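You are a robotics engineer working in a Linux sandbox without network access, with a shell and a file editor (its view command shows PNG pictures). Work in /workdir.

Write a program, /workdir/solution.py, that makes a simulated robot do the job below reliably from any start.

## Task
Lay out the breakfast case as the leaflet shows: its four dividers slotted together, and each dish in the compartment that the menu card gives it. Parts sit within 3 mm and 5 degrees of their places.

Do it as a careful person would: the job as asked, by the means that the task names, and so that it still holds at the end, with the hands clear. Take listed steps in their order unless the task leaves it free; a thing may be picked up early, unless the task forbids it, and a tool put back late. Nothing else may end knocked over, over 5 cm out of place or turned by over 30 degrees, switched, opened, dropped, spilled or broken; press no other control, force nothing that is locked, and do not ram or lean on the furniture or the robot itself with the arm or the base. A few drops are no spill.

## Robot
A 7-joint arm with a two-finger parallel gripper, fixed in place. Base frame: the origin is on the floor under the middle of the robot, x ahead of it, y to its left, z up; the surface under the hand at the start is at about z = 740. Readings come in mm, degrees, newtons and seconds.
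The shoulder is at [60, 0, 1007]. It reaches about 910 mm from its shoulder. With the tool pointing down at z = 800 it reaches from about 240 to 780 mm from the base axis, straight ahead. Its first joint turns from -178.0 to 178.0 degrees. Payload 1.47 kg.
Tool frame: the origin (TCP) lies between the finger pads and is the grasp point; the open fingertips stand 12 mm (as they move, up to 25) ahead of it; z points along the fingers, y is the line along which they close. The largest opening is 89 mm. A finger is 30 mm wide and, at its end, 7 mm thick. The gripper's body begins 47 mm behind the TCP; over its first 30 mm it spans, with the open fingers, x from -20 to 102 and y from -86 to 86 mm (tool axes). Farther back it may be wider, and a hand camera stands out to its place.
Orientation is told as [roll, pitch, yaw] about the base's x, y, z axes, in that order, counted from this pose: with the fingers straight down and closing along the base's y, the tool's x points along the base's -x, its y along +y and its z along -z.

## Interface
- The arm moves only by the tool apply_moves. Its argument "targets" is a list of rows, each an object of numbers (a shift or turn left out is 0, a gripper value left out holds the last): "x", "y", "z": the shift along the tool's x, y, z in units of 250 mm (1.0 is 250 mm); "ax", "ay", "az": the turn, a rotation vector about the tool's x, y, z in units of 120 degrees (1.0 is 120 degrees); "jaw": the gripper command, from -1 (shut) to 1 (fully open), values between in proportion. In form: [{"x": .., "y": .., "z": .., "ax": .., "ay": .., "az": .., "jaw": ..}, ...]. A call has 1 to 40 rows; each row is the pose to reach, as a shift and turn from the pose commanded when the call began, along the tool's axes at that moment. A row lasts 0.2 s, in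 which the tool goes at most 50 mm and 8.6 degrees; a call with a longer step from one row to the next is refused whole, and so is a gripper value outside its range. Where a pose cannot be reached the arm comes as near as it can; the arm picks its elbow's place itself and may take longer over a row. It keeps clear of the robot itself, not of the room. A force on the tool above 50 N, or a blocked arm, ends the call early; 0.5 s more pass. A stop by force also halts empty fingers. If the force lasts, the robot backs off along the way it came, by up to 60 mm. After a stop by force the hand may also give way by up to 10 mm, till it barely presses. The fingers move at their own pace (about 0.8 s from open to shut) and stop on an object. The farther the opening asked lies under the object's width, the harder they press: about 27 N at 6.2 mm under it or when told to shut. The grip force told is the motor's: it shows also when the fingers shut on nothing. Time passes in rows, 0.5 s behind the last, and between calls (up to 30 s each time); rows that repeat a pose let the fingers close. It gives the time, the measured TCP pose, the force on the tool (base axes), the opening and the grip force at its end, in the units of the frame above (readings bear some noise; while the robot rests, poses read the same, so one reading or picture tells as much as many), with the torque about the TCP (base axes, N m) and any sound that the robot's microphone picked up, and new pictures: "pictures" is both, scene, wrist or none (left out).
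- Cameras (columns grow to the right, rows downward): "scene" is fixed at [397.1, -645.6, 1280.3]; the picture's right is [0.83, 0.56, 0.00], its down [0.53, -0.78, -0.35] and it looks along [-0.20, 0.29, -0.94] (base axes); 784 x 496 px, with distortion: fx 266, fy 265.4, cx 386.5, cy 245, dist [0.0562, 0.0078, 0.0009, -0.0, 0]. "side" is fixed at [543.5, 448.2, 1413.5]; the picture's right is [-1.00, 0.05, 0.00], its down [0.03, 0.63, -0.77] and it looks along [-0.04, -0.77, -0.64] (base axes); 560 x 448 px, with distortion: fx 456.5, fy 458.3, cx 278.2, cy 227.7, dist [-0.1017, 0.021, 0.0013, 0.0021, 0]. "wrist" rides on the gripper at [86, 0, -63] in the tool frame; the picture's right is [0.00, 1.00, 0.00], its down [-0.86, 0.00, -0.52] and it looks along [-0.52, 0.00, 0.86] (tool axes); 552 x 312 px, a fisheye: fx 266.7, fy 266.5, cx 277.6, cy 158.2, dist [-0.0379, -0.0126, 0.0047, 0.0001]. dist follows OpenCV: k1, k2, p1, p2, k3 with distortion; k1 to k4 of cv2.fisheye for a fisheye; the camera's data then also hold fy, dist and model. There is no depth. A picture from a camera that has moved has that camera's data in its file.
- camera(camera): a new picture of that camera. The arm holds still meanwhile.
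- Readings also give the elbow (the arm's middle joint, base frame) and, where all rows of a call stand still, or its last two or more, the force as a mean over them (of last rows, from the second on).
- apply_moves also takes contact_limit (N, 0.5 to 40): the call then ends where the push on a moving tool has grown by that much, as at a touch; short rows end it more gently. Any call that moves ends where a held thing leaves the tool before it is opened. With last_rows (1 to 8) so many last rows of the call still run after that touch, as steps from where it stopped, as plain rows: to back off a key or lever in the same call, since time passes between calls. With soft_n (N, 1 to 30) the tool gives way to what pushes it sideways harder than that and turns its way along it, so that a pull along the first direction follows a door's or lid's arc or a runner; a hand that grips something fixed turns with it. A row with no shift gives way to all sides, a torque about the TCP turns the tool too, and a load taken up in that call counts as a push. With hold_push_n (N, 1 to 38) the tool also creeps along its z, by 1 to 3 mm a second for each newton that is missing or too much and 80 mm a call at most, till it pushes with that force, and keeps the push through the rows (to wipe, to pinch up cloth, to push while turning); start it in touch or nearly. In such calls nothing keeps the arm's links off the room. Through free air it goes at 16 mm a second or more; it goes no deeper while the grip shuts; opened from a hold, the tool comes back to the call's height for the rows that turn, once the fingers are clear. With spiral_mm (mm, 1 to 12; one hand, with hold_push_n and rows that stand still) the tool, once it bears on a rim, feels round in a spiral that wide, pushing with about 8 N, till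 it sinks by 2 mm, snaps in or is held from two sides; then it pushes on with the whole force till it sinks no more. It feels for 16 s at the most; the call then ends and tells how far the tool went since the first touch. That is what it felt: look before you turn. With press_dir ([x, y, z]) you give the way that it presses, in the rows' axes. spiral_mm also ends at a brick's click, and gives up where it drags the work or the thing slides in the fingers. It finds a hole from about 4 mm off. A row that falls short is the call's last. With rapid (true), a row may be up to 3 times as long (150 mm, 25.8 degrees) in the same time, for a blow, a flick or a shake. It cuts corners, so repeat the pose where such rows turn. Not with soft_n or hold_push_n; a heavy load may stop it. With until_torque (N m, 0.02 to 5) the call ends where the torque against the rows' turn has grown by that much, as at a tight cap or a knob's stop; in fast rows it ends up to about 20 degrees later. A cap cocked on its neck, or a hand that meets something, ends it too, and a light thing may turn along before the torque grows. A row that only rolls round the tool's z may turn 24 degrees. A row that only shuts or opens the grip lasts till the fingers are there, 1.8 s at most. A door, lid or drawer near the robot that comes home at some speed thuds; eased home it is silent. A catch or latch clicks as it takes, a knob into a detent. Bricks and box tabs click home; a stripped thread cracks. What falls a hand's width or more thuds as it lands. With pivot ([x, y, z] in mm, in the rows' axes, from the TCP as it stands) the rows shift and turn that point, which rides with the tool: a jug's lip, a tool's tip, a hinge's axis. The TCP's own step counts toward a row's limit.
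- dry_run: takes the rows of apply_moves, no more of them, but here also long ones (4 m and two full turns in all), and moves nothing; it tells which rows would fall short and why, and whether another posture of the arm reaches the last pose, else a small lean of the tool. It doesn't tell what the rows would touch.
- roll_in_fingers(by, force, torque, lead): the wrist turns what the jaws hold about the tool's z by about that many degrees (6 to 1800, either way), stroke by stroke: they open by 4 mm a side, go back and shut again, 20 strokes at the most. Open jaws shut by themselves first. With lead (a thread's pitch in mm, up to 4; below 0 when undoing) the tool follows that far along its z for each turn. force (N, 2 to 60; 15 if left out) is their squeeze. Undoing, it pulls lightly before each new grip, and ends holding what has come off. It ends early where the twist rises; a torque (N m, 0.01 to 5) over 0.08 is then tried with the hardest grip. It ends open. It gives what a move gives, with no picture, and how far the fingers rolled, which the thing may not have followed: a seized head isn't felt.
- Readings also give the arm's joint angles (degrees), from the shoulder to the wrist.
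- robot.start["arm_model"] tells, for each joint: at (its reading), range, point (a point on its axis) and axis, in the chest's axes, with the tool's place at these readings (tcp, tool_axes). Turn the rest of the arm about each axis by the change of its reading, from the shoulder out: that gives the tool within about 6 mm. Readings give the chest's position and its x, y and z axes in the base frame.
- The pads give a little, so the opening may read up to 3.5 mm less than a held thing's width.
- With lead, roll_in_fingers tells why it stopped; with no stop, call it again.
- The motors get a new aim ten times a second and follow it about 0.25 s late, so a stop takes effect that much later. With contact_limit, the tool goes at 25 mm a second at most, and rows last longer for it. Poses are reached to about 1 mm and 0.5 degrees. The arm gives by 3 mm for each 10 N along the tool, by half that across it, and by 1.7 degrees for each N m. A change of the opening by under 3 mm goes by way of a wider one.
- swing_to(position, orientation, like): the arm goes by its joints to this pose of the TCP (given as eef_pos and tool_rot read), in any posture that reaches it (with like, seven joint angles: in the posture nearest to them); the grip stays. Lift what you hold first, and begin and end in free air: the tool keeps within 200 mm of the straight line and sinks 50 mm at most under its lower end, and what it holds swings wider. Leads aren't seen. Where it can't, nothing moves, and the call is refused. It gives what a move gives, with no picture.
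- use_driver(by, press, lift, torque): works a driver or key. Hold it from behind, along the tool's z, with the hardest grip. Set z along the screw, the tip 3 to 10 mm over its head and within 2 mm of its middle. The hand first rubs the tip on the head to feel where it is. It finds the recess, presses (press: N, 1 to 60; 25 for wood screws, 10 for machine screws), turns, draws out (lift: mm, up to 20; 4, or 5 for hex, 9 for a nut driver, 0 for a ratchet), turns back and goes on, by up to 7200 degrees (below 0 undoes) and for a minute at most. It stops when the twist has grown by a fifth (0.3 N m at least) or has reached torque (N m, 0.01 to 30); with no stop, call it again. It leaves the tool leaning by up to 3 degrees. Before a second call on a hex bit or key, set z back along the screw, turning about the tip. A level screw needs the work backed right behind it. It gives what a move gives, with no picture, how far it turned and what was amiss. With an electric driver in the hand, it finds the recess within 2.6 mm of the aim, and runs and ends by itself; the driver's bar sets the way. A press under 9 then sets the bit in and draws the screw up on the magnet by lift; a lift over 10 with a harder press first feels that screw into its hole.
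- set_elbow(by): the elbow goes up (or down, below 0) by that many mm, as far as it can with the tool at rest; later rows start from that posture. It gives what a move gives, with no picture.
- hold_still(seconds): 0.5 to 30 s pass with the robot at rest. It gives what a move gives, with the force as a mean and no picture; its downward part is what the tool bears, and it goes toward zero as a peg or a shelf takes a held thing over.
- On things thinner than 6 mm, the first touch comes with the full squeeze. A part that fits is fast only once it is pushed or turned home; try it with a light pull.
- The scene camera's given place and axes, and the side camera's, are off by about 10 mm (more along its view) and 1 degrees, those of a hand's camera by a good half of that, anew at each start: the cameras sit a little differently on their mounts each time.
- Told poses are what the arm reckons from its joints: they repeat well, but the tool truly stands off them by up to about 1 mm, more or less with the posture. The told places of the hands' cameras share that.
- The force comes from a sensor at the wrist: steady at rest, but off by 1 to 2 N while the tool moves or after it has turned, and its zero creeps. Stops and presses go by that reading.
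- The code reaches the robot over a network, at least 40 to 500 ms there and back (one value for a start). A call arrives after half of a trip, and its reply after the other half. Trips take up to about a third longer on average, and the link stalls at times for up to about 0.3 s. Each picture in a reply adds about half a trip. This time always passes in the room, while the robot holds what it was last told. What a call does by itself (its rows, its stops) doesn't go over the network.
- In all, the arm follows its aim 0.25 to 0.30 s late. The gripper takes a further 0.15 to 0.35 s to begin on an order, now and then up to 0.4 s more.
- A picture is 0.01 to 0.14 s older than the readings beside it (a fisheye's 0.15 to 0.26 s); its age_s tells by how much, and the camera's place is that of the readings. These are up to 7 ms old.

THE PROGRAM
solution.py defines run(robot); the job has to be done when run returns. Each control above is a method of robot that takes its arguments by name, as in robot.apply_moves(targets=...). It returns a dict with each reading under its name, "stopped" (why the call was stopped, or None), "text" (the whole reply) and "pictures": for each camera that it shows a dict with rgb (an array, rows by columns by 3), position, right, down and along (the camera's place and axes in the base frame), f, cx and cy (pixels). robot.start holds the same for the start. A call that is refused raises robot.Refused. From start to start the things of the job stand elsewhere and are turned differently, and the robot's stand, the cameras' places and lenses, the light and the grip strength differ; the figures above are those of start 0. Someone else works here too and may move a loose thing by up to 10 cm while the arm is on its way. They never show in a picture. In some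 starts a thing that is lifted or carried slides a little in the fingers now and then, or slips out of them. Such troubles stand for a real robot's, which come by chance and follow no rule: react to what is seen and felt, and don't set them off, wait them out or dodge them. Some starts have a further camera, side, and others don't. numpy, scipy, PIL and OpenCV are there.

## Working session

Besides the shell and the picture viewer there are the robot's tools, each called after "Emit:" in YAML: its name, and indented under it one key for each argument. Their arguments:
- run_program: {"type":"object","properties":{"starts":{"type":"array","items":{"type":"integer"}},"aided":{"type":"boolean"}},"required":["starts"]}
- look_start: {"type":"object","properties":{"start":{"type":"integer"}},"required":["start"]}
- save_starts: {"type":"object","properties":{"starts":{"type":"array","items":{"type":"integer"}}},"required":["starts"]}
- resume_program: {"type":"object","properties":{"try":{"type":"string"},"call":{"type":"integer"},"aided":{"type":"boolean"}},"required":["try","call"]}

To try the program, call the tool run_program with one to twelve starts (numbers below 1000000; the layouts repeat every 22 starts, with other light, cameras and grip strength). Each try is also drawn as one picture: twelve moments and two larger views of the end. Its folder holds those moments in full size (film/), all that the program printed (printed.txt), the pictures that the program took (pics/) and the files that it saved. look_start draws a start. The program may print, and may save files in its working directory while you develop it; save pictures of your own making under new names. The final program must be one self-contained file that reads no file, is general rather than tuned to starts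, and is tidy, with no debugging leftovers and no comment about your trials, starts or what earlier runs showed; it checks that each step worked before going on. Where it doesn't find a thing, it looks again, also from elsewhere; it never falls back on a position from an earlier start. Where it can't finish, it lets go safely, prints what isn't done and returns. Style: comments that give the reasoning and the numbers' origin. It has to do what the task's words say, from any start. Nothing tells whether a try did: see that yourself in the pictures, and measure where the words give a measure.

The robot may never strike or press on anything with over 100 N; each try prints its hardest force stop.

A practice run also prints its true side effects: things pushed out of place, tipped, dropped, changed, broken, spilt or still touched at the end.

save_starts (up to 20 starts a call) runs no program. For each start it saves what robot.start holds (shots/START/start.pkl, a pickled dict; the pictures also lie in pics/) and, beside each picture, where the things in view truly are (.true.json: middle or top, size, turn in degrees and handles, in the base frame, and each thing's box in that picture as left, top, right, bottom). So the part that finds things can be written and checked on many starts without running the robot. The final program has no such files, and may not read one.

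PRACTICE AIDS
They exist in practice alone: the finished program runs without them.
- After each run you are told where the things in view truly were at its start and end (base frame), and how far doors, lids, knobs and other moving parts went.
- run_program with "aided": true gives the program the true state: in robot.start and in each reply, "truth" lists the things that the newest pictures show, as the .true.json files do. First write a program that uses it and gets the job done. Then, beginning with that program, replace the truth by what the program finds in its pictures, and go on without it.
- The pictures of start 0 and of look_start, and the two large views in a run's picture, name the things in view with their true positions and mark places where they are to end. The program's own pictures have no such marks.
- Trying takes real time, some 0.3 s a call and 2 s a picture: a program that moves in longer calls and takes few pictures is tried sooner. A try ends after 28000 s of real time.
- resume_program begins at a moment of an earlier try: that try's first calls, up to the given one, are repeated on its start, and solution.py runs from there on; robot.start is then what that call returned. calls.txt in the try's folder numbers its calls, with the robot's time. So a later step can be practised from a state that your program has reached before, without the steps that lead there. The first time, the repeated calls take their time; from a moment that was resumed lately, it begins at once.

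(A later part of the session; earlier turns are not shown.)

```bash
cd /workdir && ls . prog dev && cat build.sh && wc -l prog/* && cat prog/a_head.py prog/b_see.py
```

```text
.:
__pycache__
an1.py
an2.py
an3.py
build.sh
dev
ed.py
ld.py
mont.py
pics
prog
prog_bak1
reach.py
runs
shots
solution.py
src
start0
tr.py
v

dev:
cal.pkl
core.py
debug.py
dr.py
drop1.py
drop2.py
drops012.pkl
f1.py
f2.py
f3.py
f4.py
f5.py
f6.py
f7.py
lg.sh
mkdrops.py
mounts.pkl
p1.py
p2.py
s1.py
s10.py
s11.py
s12.py
s2.py
s3.py
s4.py
s5.py
s6.py
s7.py
s8.py
s9.py
sh.py
sum.py
t1.py
t2.py
t3.py
t4.py
t5.py
t6.py
t7.py
t8.py
t9.py
u.py

prog:
a_head.py
b_see.py
c_arm.py
d_job.py
#!/bin/sh
cd /workdir; cat prog/[a-y]_*.py > solution.py
[ "$1" = clean ] || cat dev/debug.py $2 >> solution.py
python3 -m py_compile solution.py && wc -l solution.py
  160 prog/a_head.py
  443 prog/b_see.py
  180 prog/c_arm.py
  714 prog/d_job.py
 1497 total
"""Lays out the breakfast case: long dividers, short dividers, then the dishes row by row.

Everything is found with the wrist camera, whose mount is first calibrated on the case. Each
part is looked at just before it is gripped, measured in the hand, lowered to a touch and
checked in its place. Lengths are in mm, angles in degrees, forces in N; a pose is a 4 x 4
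matrix in the base frame.
"""
import itertools
from collections import namedtuple
from contextlib import suppress
from functools import cache

import cv2
import numpy as np
from numpy.linalg import inv, norm
from scipy.ndimage import gaussian_filter1d
from scipy.optimize import linear_sum_assignment
from scipy.spatial.transform import Rotation

# ---------------------------------------------------------------------------------------------
# The kit, as measured on its parts. A part's frame lies at its middle, z up, x along its length.

TABLE = 740.0
CASE = np.array([222.0, 204.0, 30.0])
WALL = 6.0
FLOOR = 8.0                       # the case's floor, and the holder's slots, above the table
CELL = np.array([72.0, 66.0])     # from one compartment to the next
HOLDER = np.array([120.0, 200.0, 16.0])
SLOTS = ((-78, "red"), (-26, "red"), (26, "black"), (78, "black"))     # along the holder's y
DIVIDER = {"red": np.array([209.0, 6.0, 26.0]), "black": np.array([190.0, 6.0, 26.0])}
DISH = np.array([52.0, 52.0, 45.0])
LYING = 87                        # the tilt of a dish on its side, as it narrows toward its foot
FOOD = {"purple": "yellow", "orange": "green", "green": "yellow",      # the colour in each dish
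        "yellow": "black", "blue": "white", "pink": "green",
        "brown": "white", "white": "plum", "teal": "orange"}
BOARD_SLOPE = 62                  # the leaflet and the menu card lean back on struts
LEAFLET = (420, 305)              # width, and length up the slope
CARD = (180, 216)


class Trouble(Exception):
    """A step did not work."""


# ---------------------------------------------------------------------------------------------
# Geometry. The helpers take single poses and stacks of poses alike.

UP = np.array([0.0, 0.0, 1.0])


def unit(v):
    return v / np.maximum(norm(v, axis=-1, keepdims=True), 1e-9)


def wrap(angle):
    return (angle + 180) % 360 - 180


def heading(v):
    return np.degrees(np.arctan2(v[..., 1], v[..., 0]))


def tilt(pose):
    return np.degrees(np.arccos(np.clip(pose[..., 2, 2], -1, 1)))


def grid(*axes):
    return np.array(list(itertools.product(*axes)), float)


def circle(radius, z, count):
    angle = np.linspace(0, 2 * np.pi, count, endpoint=False)
    return np.column_stack([radius * np.cos(angle), radius * np.sin(angle), np.full(count, z)])


def frame(origin, axes=np.eye(3)):
    pose = np.zeros(np.broadcast_shapes(np.shape(origin)[:-1], axes.shape[:-2]) + (4, 4))
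    pose[..., :3, :3], pose[..., :3, 3], pose[..., 3, 3] = axes, origin, 1
    return pose


def shift(x=0.0, y=0.0, z=0.0):
    return frame([x, y, z])


def turn(x=0.0, y=0.0, z=0.0):
    """The pose of a rotation vector."""
    return frame(np.zeros(3), cv2.Rodrigues(np.radians([x, y, z]))[0])


def stepped(pose, step):
    """The pose after a shift and a turn (six numbers) in its own frame."""
    return pose @ frame(step[..., :3], Rotation.from_rotvec(np.radians(step[..., 3:])).as_matrix())


def step_between(start, goal):
    """The six numbers that take start to goal."""
    relative = inv(start) @ goal
    return np.hstack([place(relative), Rotation.from_matrix(relative[..., :3, :3]).as_rotvec(degrees=True)])


def place(pose):
    return pose[..., :3, 3]


def apart(a, b):
    return norm(place(a) - place(b), axis=-1)


def apply(pose, points):
    return points @ np.swapaxes(pose[..., :3, :3], -1, -2) + place(pose)[..., None, :]


def gap(points, pose, size):
    """How far points are from a box, or from a dish; below zero inside."""
    local = abs(apply(inv(pose), points))
    if size is DISH:
        local[..., :2] = norm(local[..., :2], axis=-1, keepdims=True) * [1, 0]
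    beyond = local - size / 2
    return norm(np.maximum(beyond, 0), axis=-1) + np.minimum(beyond.max(-1), 0)


def board_block(foot, width, length):
    """A leaning board with the room behind it, as a box."""
    return foot @ turn(x=BOARD_SLOPE) @ shift(0, length / 2, -150), np.array([width, length, 300.0])


# ---------------------------------------------------------------------------------------------
# The robot's shape, from its description.

SHOULDER = np.array([60.0, 0.0, 1007.0])
UNTURNED = turn(y=180)            # the tool's pose at zero roll, pitch and yaw
DOWN = turn(x=180)                # fingers down, with the camera toward +x
CAMERA = shift(86, 0, -63.4) @ turn(y=-31.14) @ turn(z=90)             # in the tool's frame
WIDEST = 89.0


def azimuth(pose):
    return heading(place(pose) - SHOULDER)


def reach(pose):
    return norm((place(pose) - SHOULDER)[..., :2], axis=-1)


def fingertip(opening):
    """How far the tips stand ahead of the TCP: the links swing them back as they open."""
    return np.interp(opening, [0, 24, 44, 70, WIDEST], [24.5, 25, 23.7, 19, 12])


def finger_blocks(opening):
    """The corners of each finger's plate, of the rib on its back and of its link."""
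    pad, tip = opening / 2, fingertip(opening)
    plate = grid([-15, 15], [pad, pad + 7], [tip, tip - 31])
    rib = grid([-7, 7], [pad, pad + 14], [tip - 6, tip - 60])
    link = np.vstack([grid([-15, 15], [pad + 2, pad + 20], [tip - 32, tip - 80]),
                      grid([-15, 15], [pad + 50], [tip - 62, tip - 90])])
    return [block * [1, side, 1] for side in (-1, 1) for block in (plate, rib, link)]


# ---------------------------------------------------------------------------------------------
# Seeing. A thing is described by probes (points that should show a colour), which find it, and
# by edges (dark on their inner side), which fix its pose to a fraction of a pixel.

# Hue, its tolerance, least saturation, least and most brightness: measured on the parts in
# pictures that are scaled to make the table white. The glaze pales much where it mirrors.
HUES = {"red": (0, 11, .35, .25, .95), "orange": (19, 9, .35, .6, 2), "brown": (18, 16, .12, .2, .65),
        "wood": (33, 9, .17, .55, 1.2), "yellow": (47, 9, .35, .5, 2), "green": (115, 28, .2, .2, 2),
        "teal": (184, 18, .22, .2, 2), "blue": (226, 14, .28, .2, 2), "purple": (266, 18, .2, .2, 2),
        "pink": (335, 17, .14, .6, 2), "plum": (351, 8, .35, .25, .95)}

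Probe = namedtuple("Probe", "colour points normals", defaults=[UP])
# An edge counts where its face is turned to the camera and the face beyond it is not.
Edges = namedtuple("Edges", "points tangents normals beyond")


def ramp(value, zero, one):
    return np.clip((value - zero) / (one - zero), 0, 1)


class View:
    """One wrist picture. Its maps hold NaN where the fingers or the lens's rim hide the room."""

    def __init__(self, picture, tool, opening, mount):
        self.picture, self.tool, self.opening = picture, tool, opening
        self.camera = tool @ mount
        rgb = picture["rgb"].astype(np.float32)
        clear = np.zeros(rgb.shape[:2], np.uint8)
        cv2.circle(clear, (round(picture["cx"]), round(picture["cy"])), rgb.shape[1] // 2 - 4, 1, -1)
        for block in finger_blocks(opening):
            corners = self.pixels(apply(inv(mount), block)).round().astype(np.int32)
            cv2.fillConvexPoly(clear, cv2.convexHull(corners), 0)
        clear = cv2.erode(clear, np.ones((5, 5), np.uint8)) > 0
        self.veil = np.where(clear, 0, np.nan).astype(np.float32)
        # The table fills most of the pale pixels: it gives the exposure and the colour cast.
        shown = rgb[clear][::7]
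        rgb /= np.median(shown[shown.min(1) >= .7 * np.percentile(shown.min(1), 92)], 0) + 1e-3
        rgb = cv2.GaussianBlur(rgb, (0, 0), .7)
        self.tones = np.sqrt(rgb) + self.veil[..., None]          # the root brings out dark edges
        self.hsv = cv2.cvtColor(rgb, cv2.COLOR_RGB2HSV)
        self.grey = rgb.mean(2) + self.veil
        self.maps = {}

    def pixels(self, points):
        """Where points in the camera's frame show (OpenCV's fisheye model)."""
        lens = self.picture
        x, y, z = np.moveaxis(points, -1, 0).astype(np.float32, order="C")
        off_axis = np.sqrt(x * x + y * y) + 1e-6
        angle = np.minimum(np.arctan2(off_axis, z), 1.5)
        scale = angle * np.polyval(np.float32([*lens["dist"][::-1], 1]), angle * angle) / off_axis
        return np.stack([x * scale * float(lens["f"]) + float(lens["cx"]),
                         y * scale * float(lens["fy"]) + float(lens["cy"])], -1)

    def shows(self, colour):
        """How well each pixel fits a colour, from 0 to 1."""
        if colour not in self.maps:
            hue, saturation, value = cv2.split(self.hsv)
            if colour.startswith("not "):
                fit = 1 - self.shows(colour[4:])
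            elif colour == "black":
                fit = ramp(value, .6, .36) * ramp(saturation * value, .16, .08)
            elif colour == "white":
                fit = ramp(value, .5, .8) * ramp(saturation, .2, .1)
            elif colour == "vivid":
                fit = ramp(saturation, .14, .28)
            elif colour == "pale":                                # table or paper, also in shade
                fit = ramp(value, .42, .7) * ramp(saturation, .26, .16)
            elif colour == "china":                               # lighter or bluer than the table
                bluish = ramp(abs(hue - 215), 50, 25) * ramp(saturation, .02, .06)
                fit = self.shows("pale") * (ramp(value, 1.04, 1.16) + bluish) / 2
            else:
                middle, tolerance, vivid, darkest, lightest = HUES[colour]
                fit = (np.exp(-.5 * (wrap(hue - middle) / tolerance) ** 2)
                       * ramp(saturation, .4 * vivid, vivid)
                       * ramp(value, .6 * darkest, darkest) * ramp(value, 1.3 * lightest, lightest))
            self.maps[colour] = fit + self.veil
        return self.maps[colour]

    def colour_at(self, poses, probe):
        """The fit at each point of a probe, for poses in the camera's frame; NaN if unseen."""
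        fit = sample(self.shows(probe.colour), self.pixels(apply(poses, probe.points)))
        return np.where(facing(poses, probe.points, probe.normals), fit, np.nan)

    def contrast(self, these, those):
        """How much pairs of pixels differ, from 0 to 1; if unseen, as much as bare grain does."""
        step = norm(sample(self.tones, these) - sample(self.tones, those), axis=-1)
        return np.nan_to_num(step / (step + .06), nan=.25)

    def outline(self, pose, edges):
        """The edge points that show at a pose in the camera's frame, their pixels and normals."""
        at = self.pixels(apply(pose, edges.points))
        along = unit(self.pixels(apply(pose, edges.points + edges.tangents)) - at)
        shown = (facing(pose, edges.points, edges.normals) & ~facing(pose, edges.points, edges.beyond)
                 & np.isfinite(sample(self.veil, at[None])[0]))
        return edges.points[shown], at[shown], along[shown, ::-1] * np.float32([-1, 1])

    def match(self, pose, edges, span):
        """For each visible edge point, the best step from dark to light within span pixels.

        Gives the points, the pixels of the steps, the outward directions there and weights.
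        """
        points, at, out = self.outline(pose, edges)
        if not len(points):
            return points, at, out, np.zeros(0)
        along = out[:, ::-1] * np.float32([1, -1])
        blur = max(1.2, span / 1.5)                               # in samples, two to the pixel
        pad = round(3 * blur)
        offsets = np.arange(-2 * span - pad, 2 * span + pad + 1, dtype=np.float32) / 2
        lines = at[:, None] + offsets[:, None] * out[:, None]
        strips = np.mean([sample(self.grey, lines + k * along[:, None]) for k in (-1.5, 0, 1.5)], 0)
        shown = np.isfinite(strips[:, len(offsets) // 2 - 4:][:, :9]).all(1)
        steps = gaussian_filter1d(strips[shown], blur, order=1, truncate=3)[:, pad:-pad] * 2.5 * blur
        before, middle, after, offsets = steps[:, :-2], steps[:, 1:-1], steps[:, 2:], offsets[pad + 1:-pad - 1]
        peaks = np.where((middle > before) & (middle > after), middle, 0) * (1 - .3 * (offsets / span) ** 2)
        refined = np.nan_to_num(offsets + np.clip((after - before) / (8 * middle - 4 * (before + after) + 1e-9), -.25, .25))
        offset = np.take_along_axis(refined, peaks.argmax(1)[:, None], 1)
        return points[shown], at[shown] + offset * out[shown], out[shown], ramp(peaks.max(1), .02, .12)


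def sample(image, pixels):
    return cv2.remap(image, pixels, None, cv2.INTER_LINEAR, borderValue=np.nan)


def facing(poses, points, normals):
    """Which points lie on a surface that is turned to the camera, for poses in its frame."""
    normals = np.broadcast_to(normals, points.shape)
    return place(inv(poses)) @ normals.T > np.sum(normals * points, 1)


def likeness(views, poses, probes):
    """From 0 to 1, how well things at these poses would explain the views.

    Near views count most. It is a geometric mean over the probes, as all of them have to fit;
    one that hardly shows counts as a poor fit.
    """
    local = [inv(view.camera) @ poses for view in views]
    weights = [(400 / np.maximum(norm(place(seen), axis=1), 100)) ** 4 for seen in local]
    logs = []
    for probe in probes:
        fits = [view.colour_at(seen, probe) for view, seen in zip(views, local)]
        total = sum(weight * np.nansum(fit, 1) for weight, fit in zip(weights, fits))
        count = sum(weight * np.isfinite(fit).sum(1) for weight, fit in zip(weights, fits))
        shown = ramp(np.isfinite(fits).sum((0, 2)), 0, .3 * len(probe.points))
        logs.append(np.log(.02 + shown * total / (count + 1e-9) + (1 - shown) * .25))
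    return np.exp(np.mean(logs, 0))


def search(score, seeds, spread):
    """The pose with the highest score, and that score.

    The best seeds climb by random steps of this spread (three shifts, three turns); each round
    keeps fewer of them and takes shorter steps.
    """
    random = np.random.default_rng(0)
    poses = seeds
    scores = np.concatenate([score(batch) for batch in np.array_split(seeds, len(seeds) // 2000 + 1)])
    for stage, keep in enumerate((128, 96, 64, 32, 16, 8, 4, 2, 1)):
        steps = random.normal(size=(max(12, 160 // keep), 6)) * spread * .75 ** stage
        steps[0] = 0
        tried = stepped(poses[np.argsort(-scores)[:keep], None], steps)
        scores = score(tried.reshape(-1, 4, 4)).reshape(len(tried), -1)
        poses, scores = tried[np.arange(len(tried)), scores.argmax(1)], scores.max(1)
    return poses[0], scores[0]


def find(views, seeds, probes, spread):
    return search(lambda poses: likeness(views, poses, probes), seeds, spread)


def trace(views, pose, edges, spread):
    """The pose nearby whose edges lie best on those in the views, and their contrast (0 to 1)."""
    outlines = [(view, *view.outline(inv(view.camera) @ pose, edges)) for view in views]

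    def score(poses):
        contrasts = [np.zeros((len(poses), 1))]
        for view, points, at, out in outlines:
            if len(points):
                moved = view.pixels(apply(inv(view.camera) @ poses, points)) - at
                there = at + out * np.sum(moved * out, -1, keepdims=True)
                contrasts.append(view.contrast(there - out, there + out))
        # A slight pull toward the given pose settles what the views leave open.
        strayed = step_between(pose, poses) / np.maximum(spread, 1e-3 + .1 * max(spread))
        return np.hstack(contrasts).mean(1) - .003 * np.sum(strayed ** 2, 1)

    steps = np.random.default_rng(1).normal(size=(1500, 6)) * spread
    return search(score, stepped(pose, steps), np.array(spread) / 3)


def adjust(views, seen_from, edges, spread, spans, x=None):
    """Robust least squares: the numbers x that lay the edges on those in the views.

    seen_from(view, x) is the thing's pose in that view's camera; spread is how far from zero each
    number is expected (0 holds it). Also gives the share of the edge points that agree.
    """
    def misses(x):
        return np.concatenate([np.sum((view.pixels(apply(seen_from(view, x), points)) - found) * out, 1)
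                               for view, (points, found, out, _) in zip(views, matches)])

    free = np.flatnonzero(spread)
    prior = 1 / np.array(spread, float)[free] ** 2
    x = np.zeros(len(spread)) if x is None else x.copy()
    for span in spans:
        matches = [view.match(seen_from(view, x), edges, span) for view in views]
        trust = np.concatenate([match[3] for match in matches])
        miss = misses(x)
        slopes = np.column_stack([(misses(x + .1 * axis) - miss) / .1 for axis in np.eye(len(x))[free]])
        step = np.zeros(len(free))
        for scale in (span / 1.5, span / 3, span / 3, span / 3):
            weighted = slopes.T * trust / (1 + ((miss + slopes @ step) / scale) ** 2)
            step = -np.linalg.solve(weighted @ slopes + np.diag(prior), weighted @ miss + prior * x[free])
        x[free] += step
    return x, np.sum(trust * (abs(miss + slopes @ step) < 1.2)) / max(len(trust), 25)


def fit(views, pose, edges, spread, spans=(6, 4, 3, 2)):
    """The pose nearby that fits the edges in the views, and the share of them that agree."""
    x, agreement = adjust(views, lambda view, x: inv(view.camera) @ stepped(pose, x), edges, spread, spans)
    return stepped(pose, x), agreement


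def seeds_around(middle, radius, spacing, heights, yaws=(0,)):
    """Upright poses on a grid over a disc."""
    steps = np.arange(-(radius // spacing), radius // spacing + 1) * spacing
    spots = grid(steps, steps, np.atleast_1d(heights))
    spots = spots[norm(spots[:, :2], axis=1) <= radius] + [*middle[:2], 0]
    return np.concatenate([frame(spots) @ turn(z=yaw) for yaw in yaws])


# ---------------------------------------------------------------------------------------------
# What the things look like.

OUTWARD = circle(1, 0, 60)


def level_edges(points, tangents):
    normals = np.tile(UP, (len(points), 1))
    return Edges(points, tangents, normals, -normals)


def rectangle(length, width, z, count):
    """So many points on each edge of a level rectangle, counter-clockwise as seen from above."""
    corners = np.array([[1, 1, 0], [-1, 1, 0], [-1, -1, 0], [1, -1, 0]]) * [length / 2, width / 2, 0]
    sides = np.roll(corners, -1, 0) - corners
    points = corners + np.linspace(0, 1, count + 2)[1:-1, None, None] * sides + z * UP
    return level_edges(points.reshape(-1, 3), np.tile(unit(sides), (count, 1)))


def ring_edges(radius, z, normals, beyond):
    return Edges(*np.broadcast_arrays(radius * OUTWARD + z * UP, np.cross(UP, OUTWARD), normals, beyond))


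def joined(*parts):
    return Edges(*map(np.vstack, zip(*parts)))


def silhouette(*parts):
    """These edges wherever just one of the two faces that meet there shows."""
    edges = joined(*parts)
    return joined(edges, edges._replace(normals=edges.beyond, beyond=edges.normals))


def case_rim(inset, count):
    return rectangle(CASE[0] - 2 * inset, CASE[1] - 2 * inset, CASE[2] / 2, count)


def on_board(colour, points):
    """A probe on a leaning board, whose frame lies at the middle of its foot with x to the right."""
    slope = turn(x=BOARD_SLOPE)
    return Probe(colour, apply(slope, points), slope[:3, 2])


def around(middles, offsets):
    return (middles[:, None] + offsets).reshape(-1, 3)


# The glossy rim is lighter than the wall inside it and darker than the table outside it.
CASE_EDGES = joined(case_rim(0, 42), case_rim(WALL, 42))
CASE_PROBES = [Probe("not pale", case_rim(5, 6).points), Probe("pale", case_rim(-8, 6).points),
               Probe("black", case_rim(3, 6).points),
               Probe("red", grid([-85, -36, 36, 85], [-75, -33, 33, 75], [FLOOR]))]

GROOVE = rectangle(HOLDER[0], 9, HOLDER[2] / 2, 8)
HOLDER_EDGES = joined(rectangle(*HOLDER[:2], HOLDER[2] / 2, 20),
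                      *(GROOVE._replace(points=GROOVE.points + [0, y, 0]) for y, _ in SLOTS))

FLANK = OUTWARD - .07 * UP                                             # the normals of a dish's wall
RIM_EDGES = joined(ring_edges(23.2, 22.9, UP, -UP), ring_edges(25.8, 22.4, UP, -UP))
FOOT_EDGES = ring_edges(21.8, -22.5, FLANK, -UP)
DISH_EDGES = joined(RIM_EDGES, FOOT_EDGES)
FALLEN_EDGES = silhouette(ring_edges(25.8, 22.4, FLANK, UP), FOOT_EDGES, *(
    ring_edges(24.3 + .07 * z, z, FLANK, np.roll(FLANK, 1, 0))._replace(tangents=UP + .07 * OUTWARD)
    for z in np.linspace(-18, 18, 14)))

DISCS = grid([163.5, 111, 58.5], [-53, 0, 53], [0])[:, [1, 0, 2]]      # 37 wide, back row first
CARD_PROBES = [on_board("vivid", around(DISCS[row:row + 3], circle(13, 0, 6))) for row in (0, 3, 6)]
CARD_PROBES += [on_board("white", around(DISCS[column::3], circle(26, 0, 6))) for column in range(3)]
PANELS = grid([-150, -50, 50, 150], [66, 193], [0])                    # the leaflet's eight drawings
LEAFLET_PROBES = [on_board("not pale", around(PANELS[column:column + 2], grid([-33, 0, 33], [-12, 12], [0])))
                  for column in (0, 2, 4, 6)]
LEAFLET_PROBES += [on_board("pale", around(PANELS, grid([-51, 51], [0], [0]))),
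                   on_board("pale", around(PANELS, grid([-25, 25], [-46, 50], [0])))]


def dish_probes(colour):
    top, outward = DISH[2] / 2, circle(1, 0, 12)
    return [Probe(colour, np.vstack([circle(24.7, top, 12), circle(25, 10, 12), circle(24, -5, 12)]),
                  np.vstack([np.tile(UP, (12, 1)), outward - .45 * UP, outward - .45 * UP])),
            Probe(FOOD[colour], np.vstack([circle(11, top - 1, 8), circle(4, top - 1, 3)])),
            Probe("not pale", circle(22, top, 12)),
            Probe("pale", circle(34, top, 12), .4 * UP - outward)]


def fallen_probes(colour):
    """A dish from any side."""
    top, outward, glaze = DISH[2] / 2, circle(1, 0, 12), "china" if colour == "white" else colour
    return [Probe(glaze, np.vstack([circle(24, 19, 12), circle(23, 6, 12)]), np.vstack([outward, outward])),
            Probe(glaze, np.vstack([circle(22, -6, 12), circle(21, -19, 12), circle(14, -top, 12)]),
                  np.vstack([outward, outward, np.tile(-UP, (12, 1))])),
            Probe("not " + glaze, np.vstack([circle(17, top, 8), circle(7, top, 4)]))]


def find_fallen_dish(views, spots, colour):
    """A dish near one of these spots, however it lies, and how sure that is (0 to 1).

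    Its colours tell where it is, but hardly how it is turned: the outline decides that.
    """
    probes = fallen_probes(colour)
    blobs = likeness(views, spots, [Probe(probes[0].colour, grid([-12, 12], [-12, 12], [-15, 0]))])
    likeliest, guesses = spots[np.argsort(-blobs)[:150]], []
    for lean, count in ((0, 1), (45, 4), (LYING, 8), (180, 1)):
        spread = np.array([3, 3, 3, 7, 7, 0] if count > 1 else [3, 3, 3, 0, 0, 0])
        for yaw in range(0, 360, 360 // count):
            pose, _ = (find(views, likeliest @ turn(z=yaw) @ turn(y=lean), probes, spread) if lean
                       else find(views, spots, dish_probes(colour)[:-1], spread))
            guesses.append(trace(views, pose, FALLEN_EDGES, spread))
    poses, contrasts = zip(*guesses)
    scores = contrasts * likeness(views, np.array(poses), probes) ** .15
    return poses[scores.argmax()], scores.max()


def top_edges(size):
    """The edges of a divider's top; its glossy faces only mirror the table."""
    return rectangle(size[0] - .5, size[1] - .5, size[2] / 2 - .3, 20)


def divider_probes(colour):
    """A divider that stands in the holder, with both ends out over the table."""
    half, _, top = DIVIDER[colour] / 2
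    return [*(Probe(colour, grid(side * (half - np.array([3, 8, 16, 26, 36])), [0], [top])) for side in (-1, 1)),
            Probe(colour, grid(np.linspace(-55, 55, 9), [0], [top])),
            Probe("pale", grid([-half - 4, half + 4], [-2, 2], [top])),
            Probe("wood", grid([-40, 0, 40], [-16, 16], [-5]))]


def divider_edges(colour):
    """A divider's outline from any side. Its notches, 7 wide, open upward in a red one."""
    half, thick, top = DIVIDER[colour] / 2 * [1, 1, 1 if colour == "red" else -1]
    near, far = CELL[0 if colour == "red" else 1] / 2 + np.array([-3.5, 3.5])
    corners = np.array([[near, 0, top], [near, 0, 0], [far, 0, 0], [far, 0, top], [half, 0, top], [half, 0, -top]])
    corners = np.vstack([corners, corners[::-1] * [-1, 1, 1]])
    parts = []
    for start, end in zip(corners, np.roll(corners, -1, 0)):
        points = np.linspace(start, end, int(norm(end - start) ** .5) + 2)[1:-1]
        along = unit(end - start)
        parts += [Edges(*np.broadcast_arrays(points + thick * face, along, face, np.cross(along, [0, top, 0])))
                  for face in grid([0], [-1, 1], [0])]
    return silhouette(*parts)


def settle_divider(views, bar, colour):
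    """How a divider that runs along this pose's x lies, and the contrast of its outline."""
    edges = divider_edges(colour)
    guesses = [trace(views, bar @ shift(x) @ turn(x=roll), edges, [6, 2.5, 4, 15, 2.5, 1.5])
               for x, roll in grid([-28, 0, 28], [-90, -45, 0, 45, 90])]
    best, _ = max(guesses, key=lambda guess: guess[1])
    # Only its notches tell its top edge from its bottom edge.
    return max((trace(views, best @ turn(x=roll), edges, [8, 1.5, 1.5, 8, 1, .7]) for roll in (-15, 0, 15, 165, 180, 195)),
               key=lambda guess: guess[1])


def find_fallen_divider(views, seeds, colour, bars):
    """A divider, however it lies, that is none of the known bars, and how sure that is (0 to 1).

    It is first sought as a line of its colour that differs from what lies on both sides of it.
    """
    line = grid(np.linspace(-.46, .46, 10) * DIVIDER[colour][0], [0], [0])

    def score(poses):
        fits = []
        for view in views:
            left, middle, right = (view.pixels(apply(inv(view.camera) @ poses, line + [0, aside, 0]))
                                   for aside in (-18, 0, 18))
            fits.append((.3 + .7 * np.nan_to_num(sample(view.shows(colour), middle), nan=1))
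                        * np.sqrt(view.contrast(middle, left) * view.contrast(middle, right)))
        free = np.all([gap(apply(poses, line), *bar) > 4 for bar in bars + tried], 0)
        return np.sqrt(np.where(free, np.mean(fits, 0), .1)).mean(1)

    tried = []
    for _ in range(3):
        tried.append((search(score, seeds, [6, 3, 5, 0, 4, 2])[0], DIVIDER[colour]))
    poses, contrasts = zip(*(settle_divider(views, bar, colour) for bar, _ in tried))
    tried.clear()
    scores = contrasts * score(np.array(poses))
    return poses[scores.argmax()], scores.max()


def holder_probes(filled):
    """The holder with dividers in the slots of these numbers."""
    top = HOLDER[2] / 2
    probes = [Probe("wood", grid([-52, -20, 20, 52], [-92, -52, 0, 52, 92], [top])),
              Probe("white", np.vstack([grid([-72, 72], [-52, 0, 52], [-top]),
                                        grid([-40, 0, 40], [-125, 125], [-top])])),
              Probe("not pale", grid([-50, -20, 20, 50], [y for y, _ in SLOTS], [top]))]
    for y, colour in (SLOTS[slot] for slot in filled):
        length, _, height = DIVIDER[colour]
        probes.append(Probe(colour, grid(np.linspace(-.47, .47, 10) * length, [y], [height - 4])))
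    return probes


def read_menu(views, card):
    """The colours of the card's nine discs, back row first and from left to right."""
    colours = list(FOOD)
    fits = [[likeness(views, card[None], [on_board(colour, disc + circle(10, 0, 8))])[0]
             for colour in colours] for disc in DISCS]
    discs, chosen = linear_sum_assignment(np.log(fits), maximize=True)
    return [colours[k] for k in chosen], np.array(fits)[discs, chosen].min()


def calibrate(views, case):
    """The camera's true mount and the case's pose, from views of the case with the hand turned.

    An error of the mount turns with the hand while the case stays, which tells the two apart.
    """
    def seen_from(view, x):
        return inv(view.tool @ stepped(CAMERA, x[:6])) @ stepped(case, x[6:])

    spread = [8, 8, 12, 1, 1, 1, 20, 20, 0, 0, 0, 5]              # twice the mount's told error
    # The outer edge goes first: from far off the two edges of the rim cannot be told apart.
    x, _ = adjust(views, seen_from, case_rim(0, 42), spread, (24, 16, 10, 6, 4))
    x, agreement = adjust(views, seen_from, CASE_EDGES, spread, (3, 2, 2), x)
    return stepped(CAMERA, x[:6]), stepped(case, x[6:]), agreement
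```

```bash
cd /workdir && cat prog/c_arm.py
```

```text
# ---------------------------------------------------------------------------------------------
# Moving. Ways are laid out round the base, so that they neither cross it nor wind up the wrist.

CRUISE = 865.0                    # a carried dish then passes 15 mm over the dishes in the case


def pose_at(angle, radius, z, twist=0.0, roll=0.0, pitch=0.0):
    """A tool pose. Without twist the camera is on the far side; pitch raises the camera's side."""
    return (shift(*SHOULDER[:2]) @ turn(z=angle) @ shift(radius, 0, z)
            @ turn(z=-twist) @ turn(x=roll) @ turn(y=-pitch) @ DOWN)


def coordinates(pose):
    """The numbers that give this pose in pose_at."""
    yaw, roll, pitch = Rotation.from_matrix((pose @ DOWN)[..., :3, :3]).as_euler("ZXY", degrees=True).T
    return np.array([azimuth(pose), reach(pose), pose[..., 2, 3], wrap(azimuth(pose) - yaw), roll, -pitch])


def at_height(pose, z):
    return shift(z=z - pose[2, 3]) @ pose


def way(start, goal, step, bow=0.0):
    """Poses from start to goal, at most step mm and 8 degrees apart, bowed toward the base."""
    first, last = coordinates(start), coordinates(goal)
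    count = 1
    while True:
        poses = np.array([pose_at(*first + share * (last - first) - [0, bow * np.sin(np.pi * share), 0, 0, 0, 0])
                          for share in np.linspace(0, 1, count + 1)])
        turns = Rotation.from_matrix((inv(poses[:-1]) @ poses[1:])[:, :3, :3]).magnitude()
        excess = max(apart(poses[:-1], poses[1:]).max() / step, np.degrees(turns.max()) / 8)
        if excess <= 1:
            return poses[1:]
        count = int(count * excess) + 1


def reachable(poses):
    """Whether the arm takes these poses with the elbow up, short of its joints' ends.

    From the arm model: the upper arm is 298 long and the forearm 351; the wrist's centre lies
    247 behind the TCP and 76 off the tool's axis, on the side that the forearm comes from.
    """
    tool_x, tool_z = poses[..., :3, 0], poses[..., :3, 2]
    flange = place(poses) - 247 * tool_z - SHOULDER
    forearm = unit(flange * [1, 1, 0])
    for _ in range(8):
        bend = np.sum(forearm * tool_z, -1, keepdims=True)
        side = unit(forearm - bend * tool_z)
        wrist = flange - 76 * side
        span = norm(wrist, axis=-1, keepdims=True)
        slope = (np.arcsin(wrist[..., 2:] / span)
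                 - np.arccos(np.clip((span ** 2 + 351 ** 2 - 298 ** 2) / (2 * 351 * span), -1, 1)))
        forearm = unit(wrist * [1, 1, 0]) * np.cos(slope) + UP * np.sin(slope)
    # The wrist stays well bent, and bent downward: if it straightens, the forearm spins round.
    downward = -np.sum(unit(tool_z - bend * forearm) * unit(UP - np.sin(slope) * forearm), -1)
    return ((span[..., 0] < 641) & (bend[..., 0] < np.cos(np.radians(20))) & (downward > np.cos(np.radians(72)))
            & (np.sum(side * tool_x, -1) > np.cos(np.radians(150))))


def overhead(pose):
    """The pose at cruising height or above, drawn toward the base if the reach asks for it."""
    angle, radius, z, *turns = coordinates(pose)
    poses = np.array([pose_at(angle, radius - inward, max(z, CRUISE), *turns) for inward in range(0, 250, 5)])
    return poses[reachable(poses).argmax()]


@cache
def hand(opening):
    """Points on the hand's surface: the fingers, the camera and the body up to the wrist."""
    fingers = [(block[:, None] + block).reshape(-1, 3) / 2 for block in finger_blocks(opening)]
    body = [circle(radius, z, 12) for radius, z in ((50, -80), (80, -140), (60, -200), (70, -260))]
    return np.unique(np.vstack([*fingers, grid([50, 102], [-40, 0, 40], [-47, -110]), *body]), axis=0)


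def clearance(poses, points, obstacles):
    """For each pose, the least distance of these points on the tool from the obstacles."""
    points = apply(poses, points)
    room = np.full(points.shape[:-2], np.inf)
    for obstacle in obstacles:
        room = np.minimum(room, gap(points, *obstacle).min(-1))
    return room


class Arm:
    """Keeps the commanded pose, from which the rows of a call count."""

    def __init__(self, robot):
        self.robot, self.reading = robot, robot.start
        self.pose, self.opening, self.mount = self.measured(), WIDEST, CAMERA
        self.load = np.zeros((0, 3))                              # points on what is held
        self.origin = None                                        # the pose and opening it was taken with

    def measured(self):
        axes = Rotation.from_euler("xyz", self.reading["tool_rot"], degrees=True).as_matrix()
        return frame(self.reading["eef_pos"], axes) @ UNTURNED

    def width(self):
        return self.reading["gripper_width"]

    def holds(self):
        return len(self.load) > 0

    def follow(self, poses, **options):
        """Runs through the poses, a row for each; True if a touch has ended that early."""
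        for batch in np.array_split(poses, (len(poses) + 39) // 40):
            rows = [dict(zip(("x", "y", "z", "ax", "ay", "az"), row), jaw=2 * self.opening / WIDEST - 1)
                    for row in (step_between(self.pose, batch) / np.repeat([250, 120], 3)).tolist()]
            try:
                self.reading = self.robot.apply_moves(targets=rows, **options)
            except self.robot.Refused as refusal:
                raise Trouble(f"a move was refused ({refusal})") from refusal
            stop = self.reading["stopped"] or ""
            if "left the tool" in stop or self.holds() and self.width() < self.opening + 2:
                self.pose = self.measured()
                self.release(self.origin[1])
                raise Trouble("it slipped out of the fingers")
            if "on the row's line" in stop:
                line = unit(place(batch[-1]) - place(self.pose))
                nearest = batch[apart(batch, self.measured()).argmin()]
                self.pose = shift(*line * (line @ (place(self.measured()) - place(nearest)))) @ nearest
                return True
            if stop or "out of reach" in self.reading["text"]:
                self.pose = self.measured()
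                raise Trouble(stop or "it is out of reach")
            self.pose = batch[-1]
        return False

    def go(self, goal, step=30):
        self.follow(way(self.pose, goal, step))

    def feel(self, goal, force, step):
        """Goes toward the goal till the push has grown by this force; True if it has."""
        return self.follow(way(self.pose, goal, step), contact_limit=force)

    def rise(self):
        if self.pose[2, 3] < CRUISE - 1:
            self.go(overhead(self.pose), 20)

    def set_fingers(self, opening):
        self.opening = opening
        self.follow([self.pose] * 2)

    def grip(self, width, load):
        self.origin = self.pose, self.opening
        self.set_fingers(max(0, width - 7))                       # that far under, it grips fully
        if not -4.5 < self.width() - width < 2.5:                 # the pads give by up to 3.5
            self.release(self.origin[1])
            raise Trouble("the fingers did not shut on it")
        self.load = load

    def release(self, opening):
        self.load = np.zeros((0, 3))
        self.set_fingers(opening)

    def look(self):
        """A view from here. The row at rest outlasts the picture's age."""
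        self.follow([self.pose], pictures="wrist")
        picture = self.reading["pictures"]["wrist"]
        # The camera's axes are told more finely than the tool's angles.
        axes = np.column_stack([picture[axis] for axis in ("right", "down", "along")]) @ CAMERA[:3, :3].T
        tool = frame(self.reading["eef_pos"], Rotation.from_matrix(axes).as_matrix())
        return View(picture, tool, self.width(), self.mount)

    def swing(self, goal):
        """Goes by the joints, to the posture with the elbow straight up; by rows if refused."""
        angle, _, _, twist, _, _ = coordinates(goal).tolist()
        angles = Rotation.from_matrix((goal @ UNTURNED)[:3, :3]).as_euler("xyz", degrees=True)
        try:
            self.reading = self.robot.swing_to(position=place(goal).tolist(), orientation=angles.tolist(),
                                               like=[angle, 0, 0, 105, 0, 75, twist])
            self.pose = self.measured() if self.reading["stopped"] else goal
        except self.robot.Refused:
            self.go(goal)

    def raise_elbow(self):
        """Rows let the elbow drift to the side, which costs reach and room for the wrist."""
        if abs(self.reading["joint angles"][2]) > 12 or abs(self.reading["joint angles"][4]) > 100:
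            self.swing(self.pose)
```

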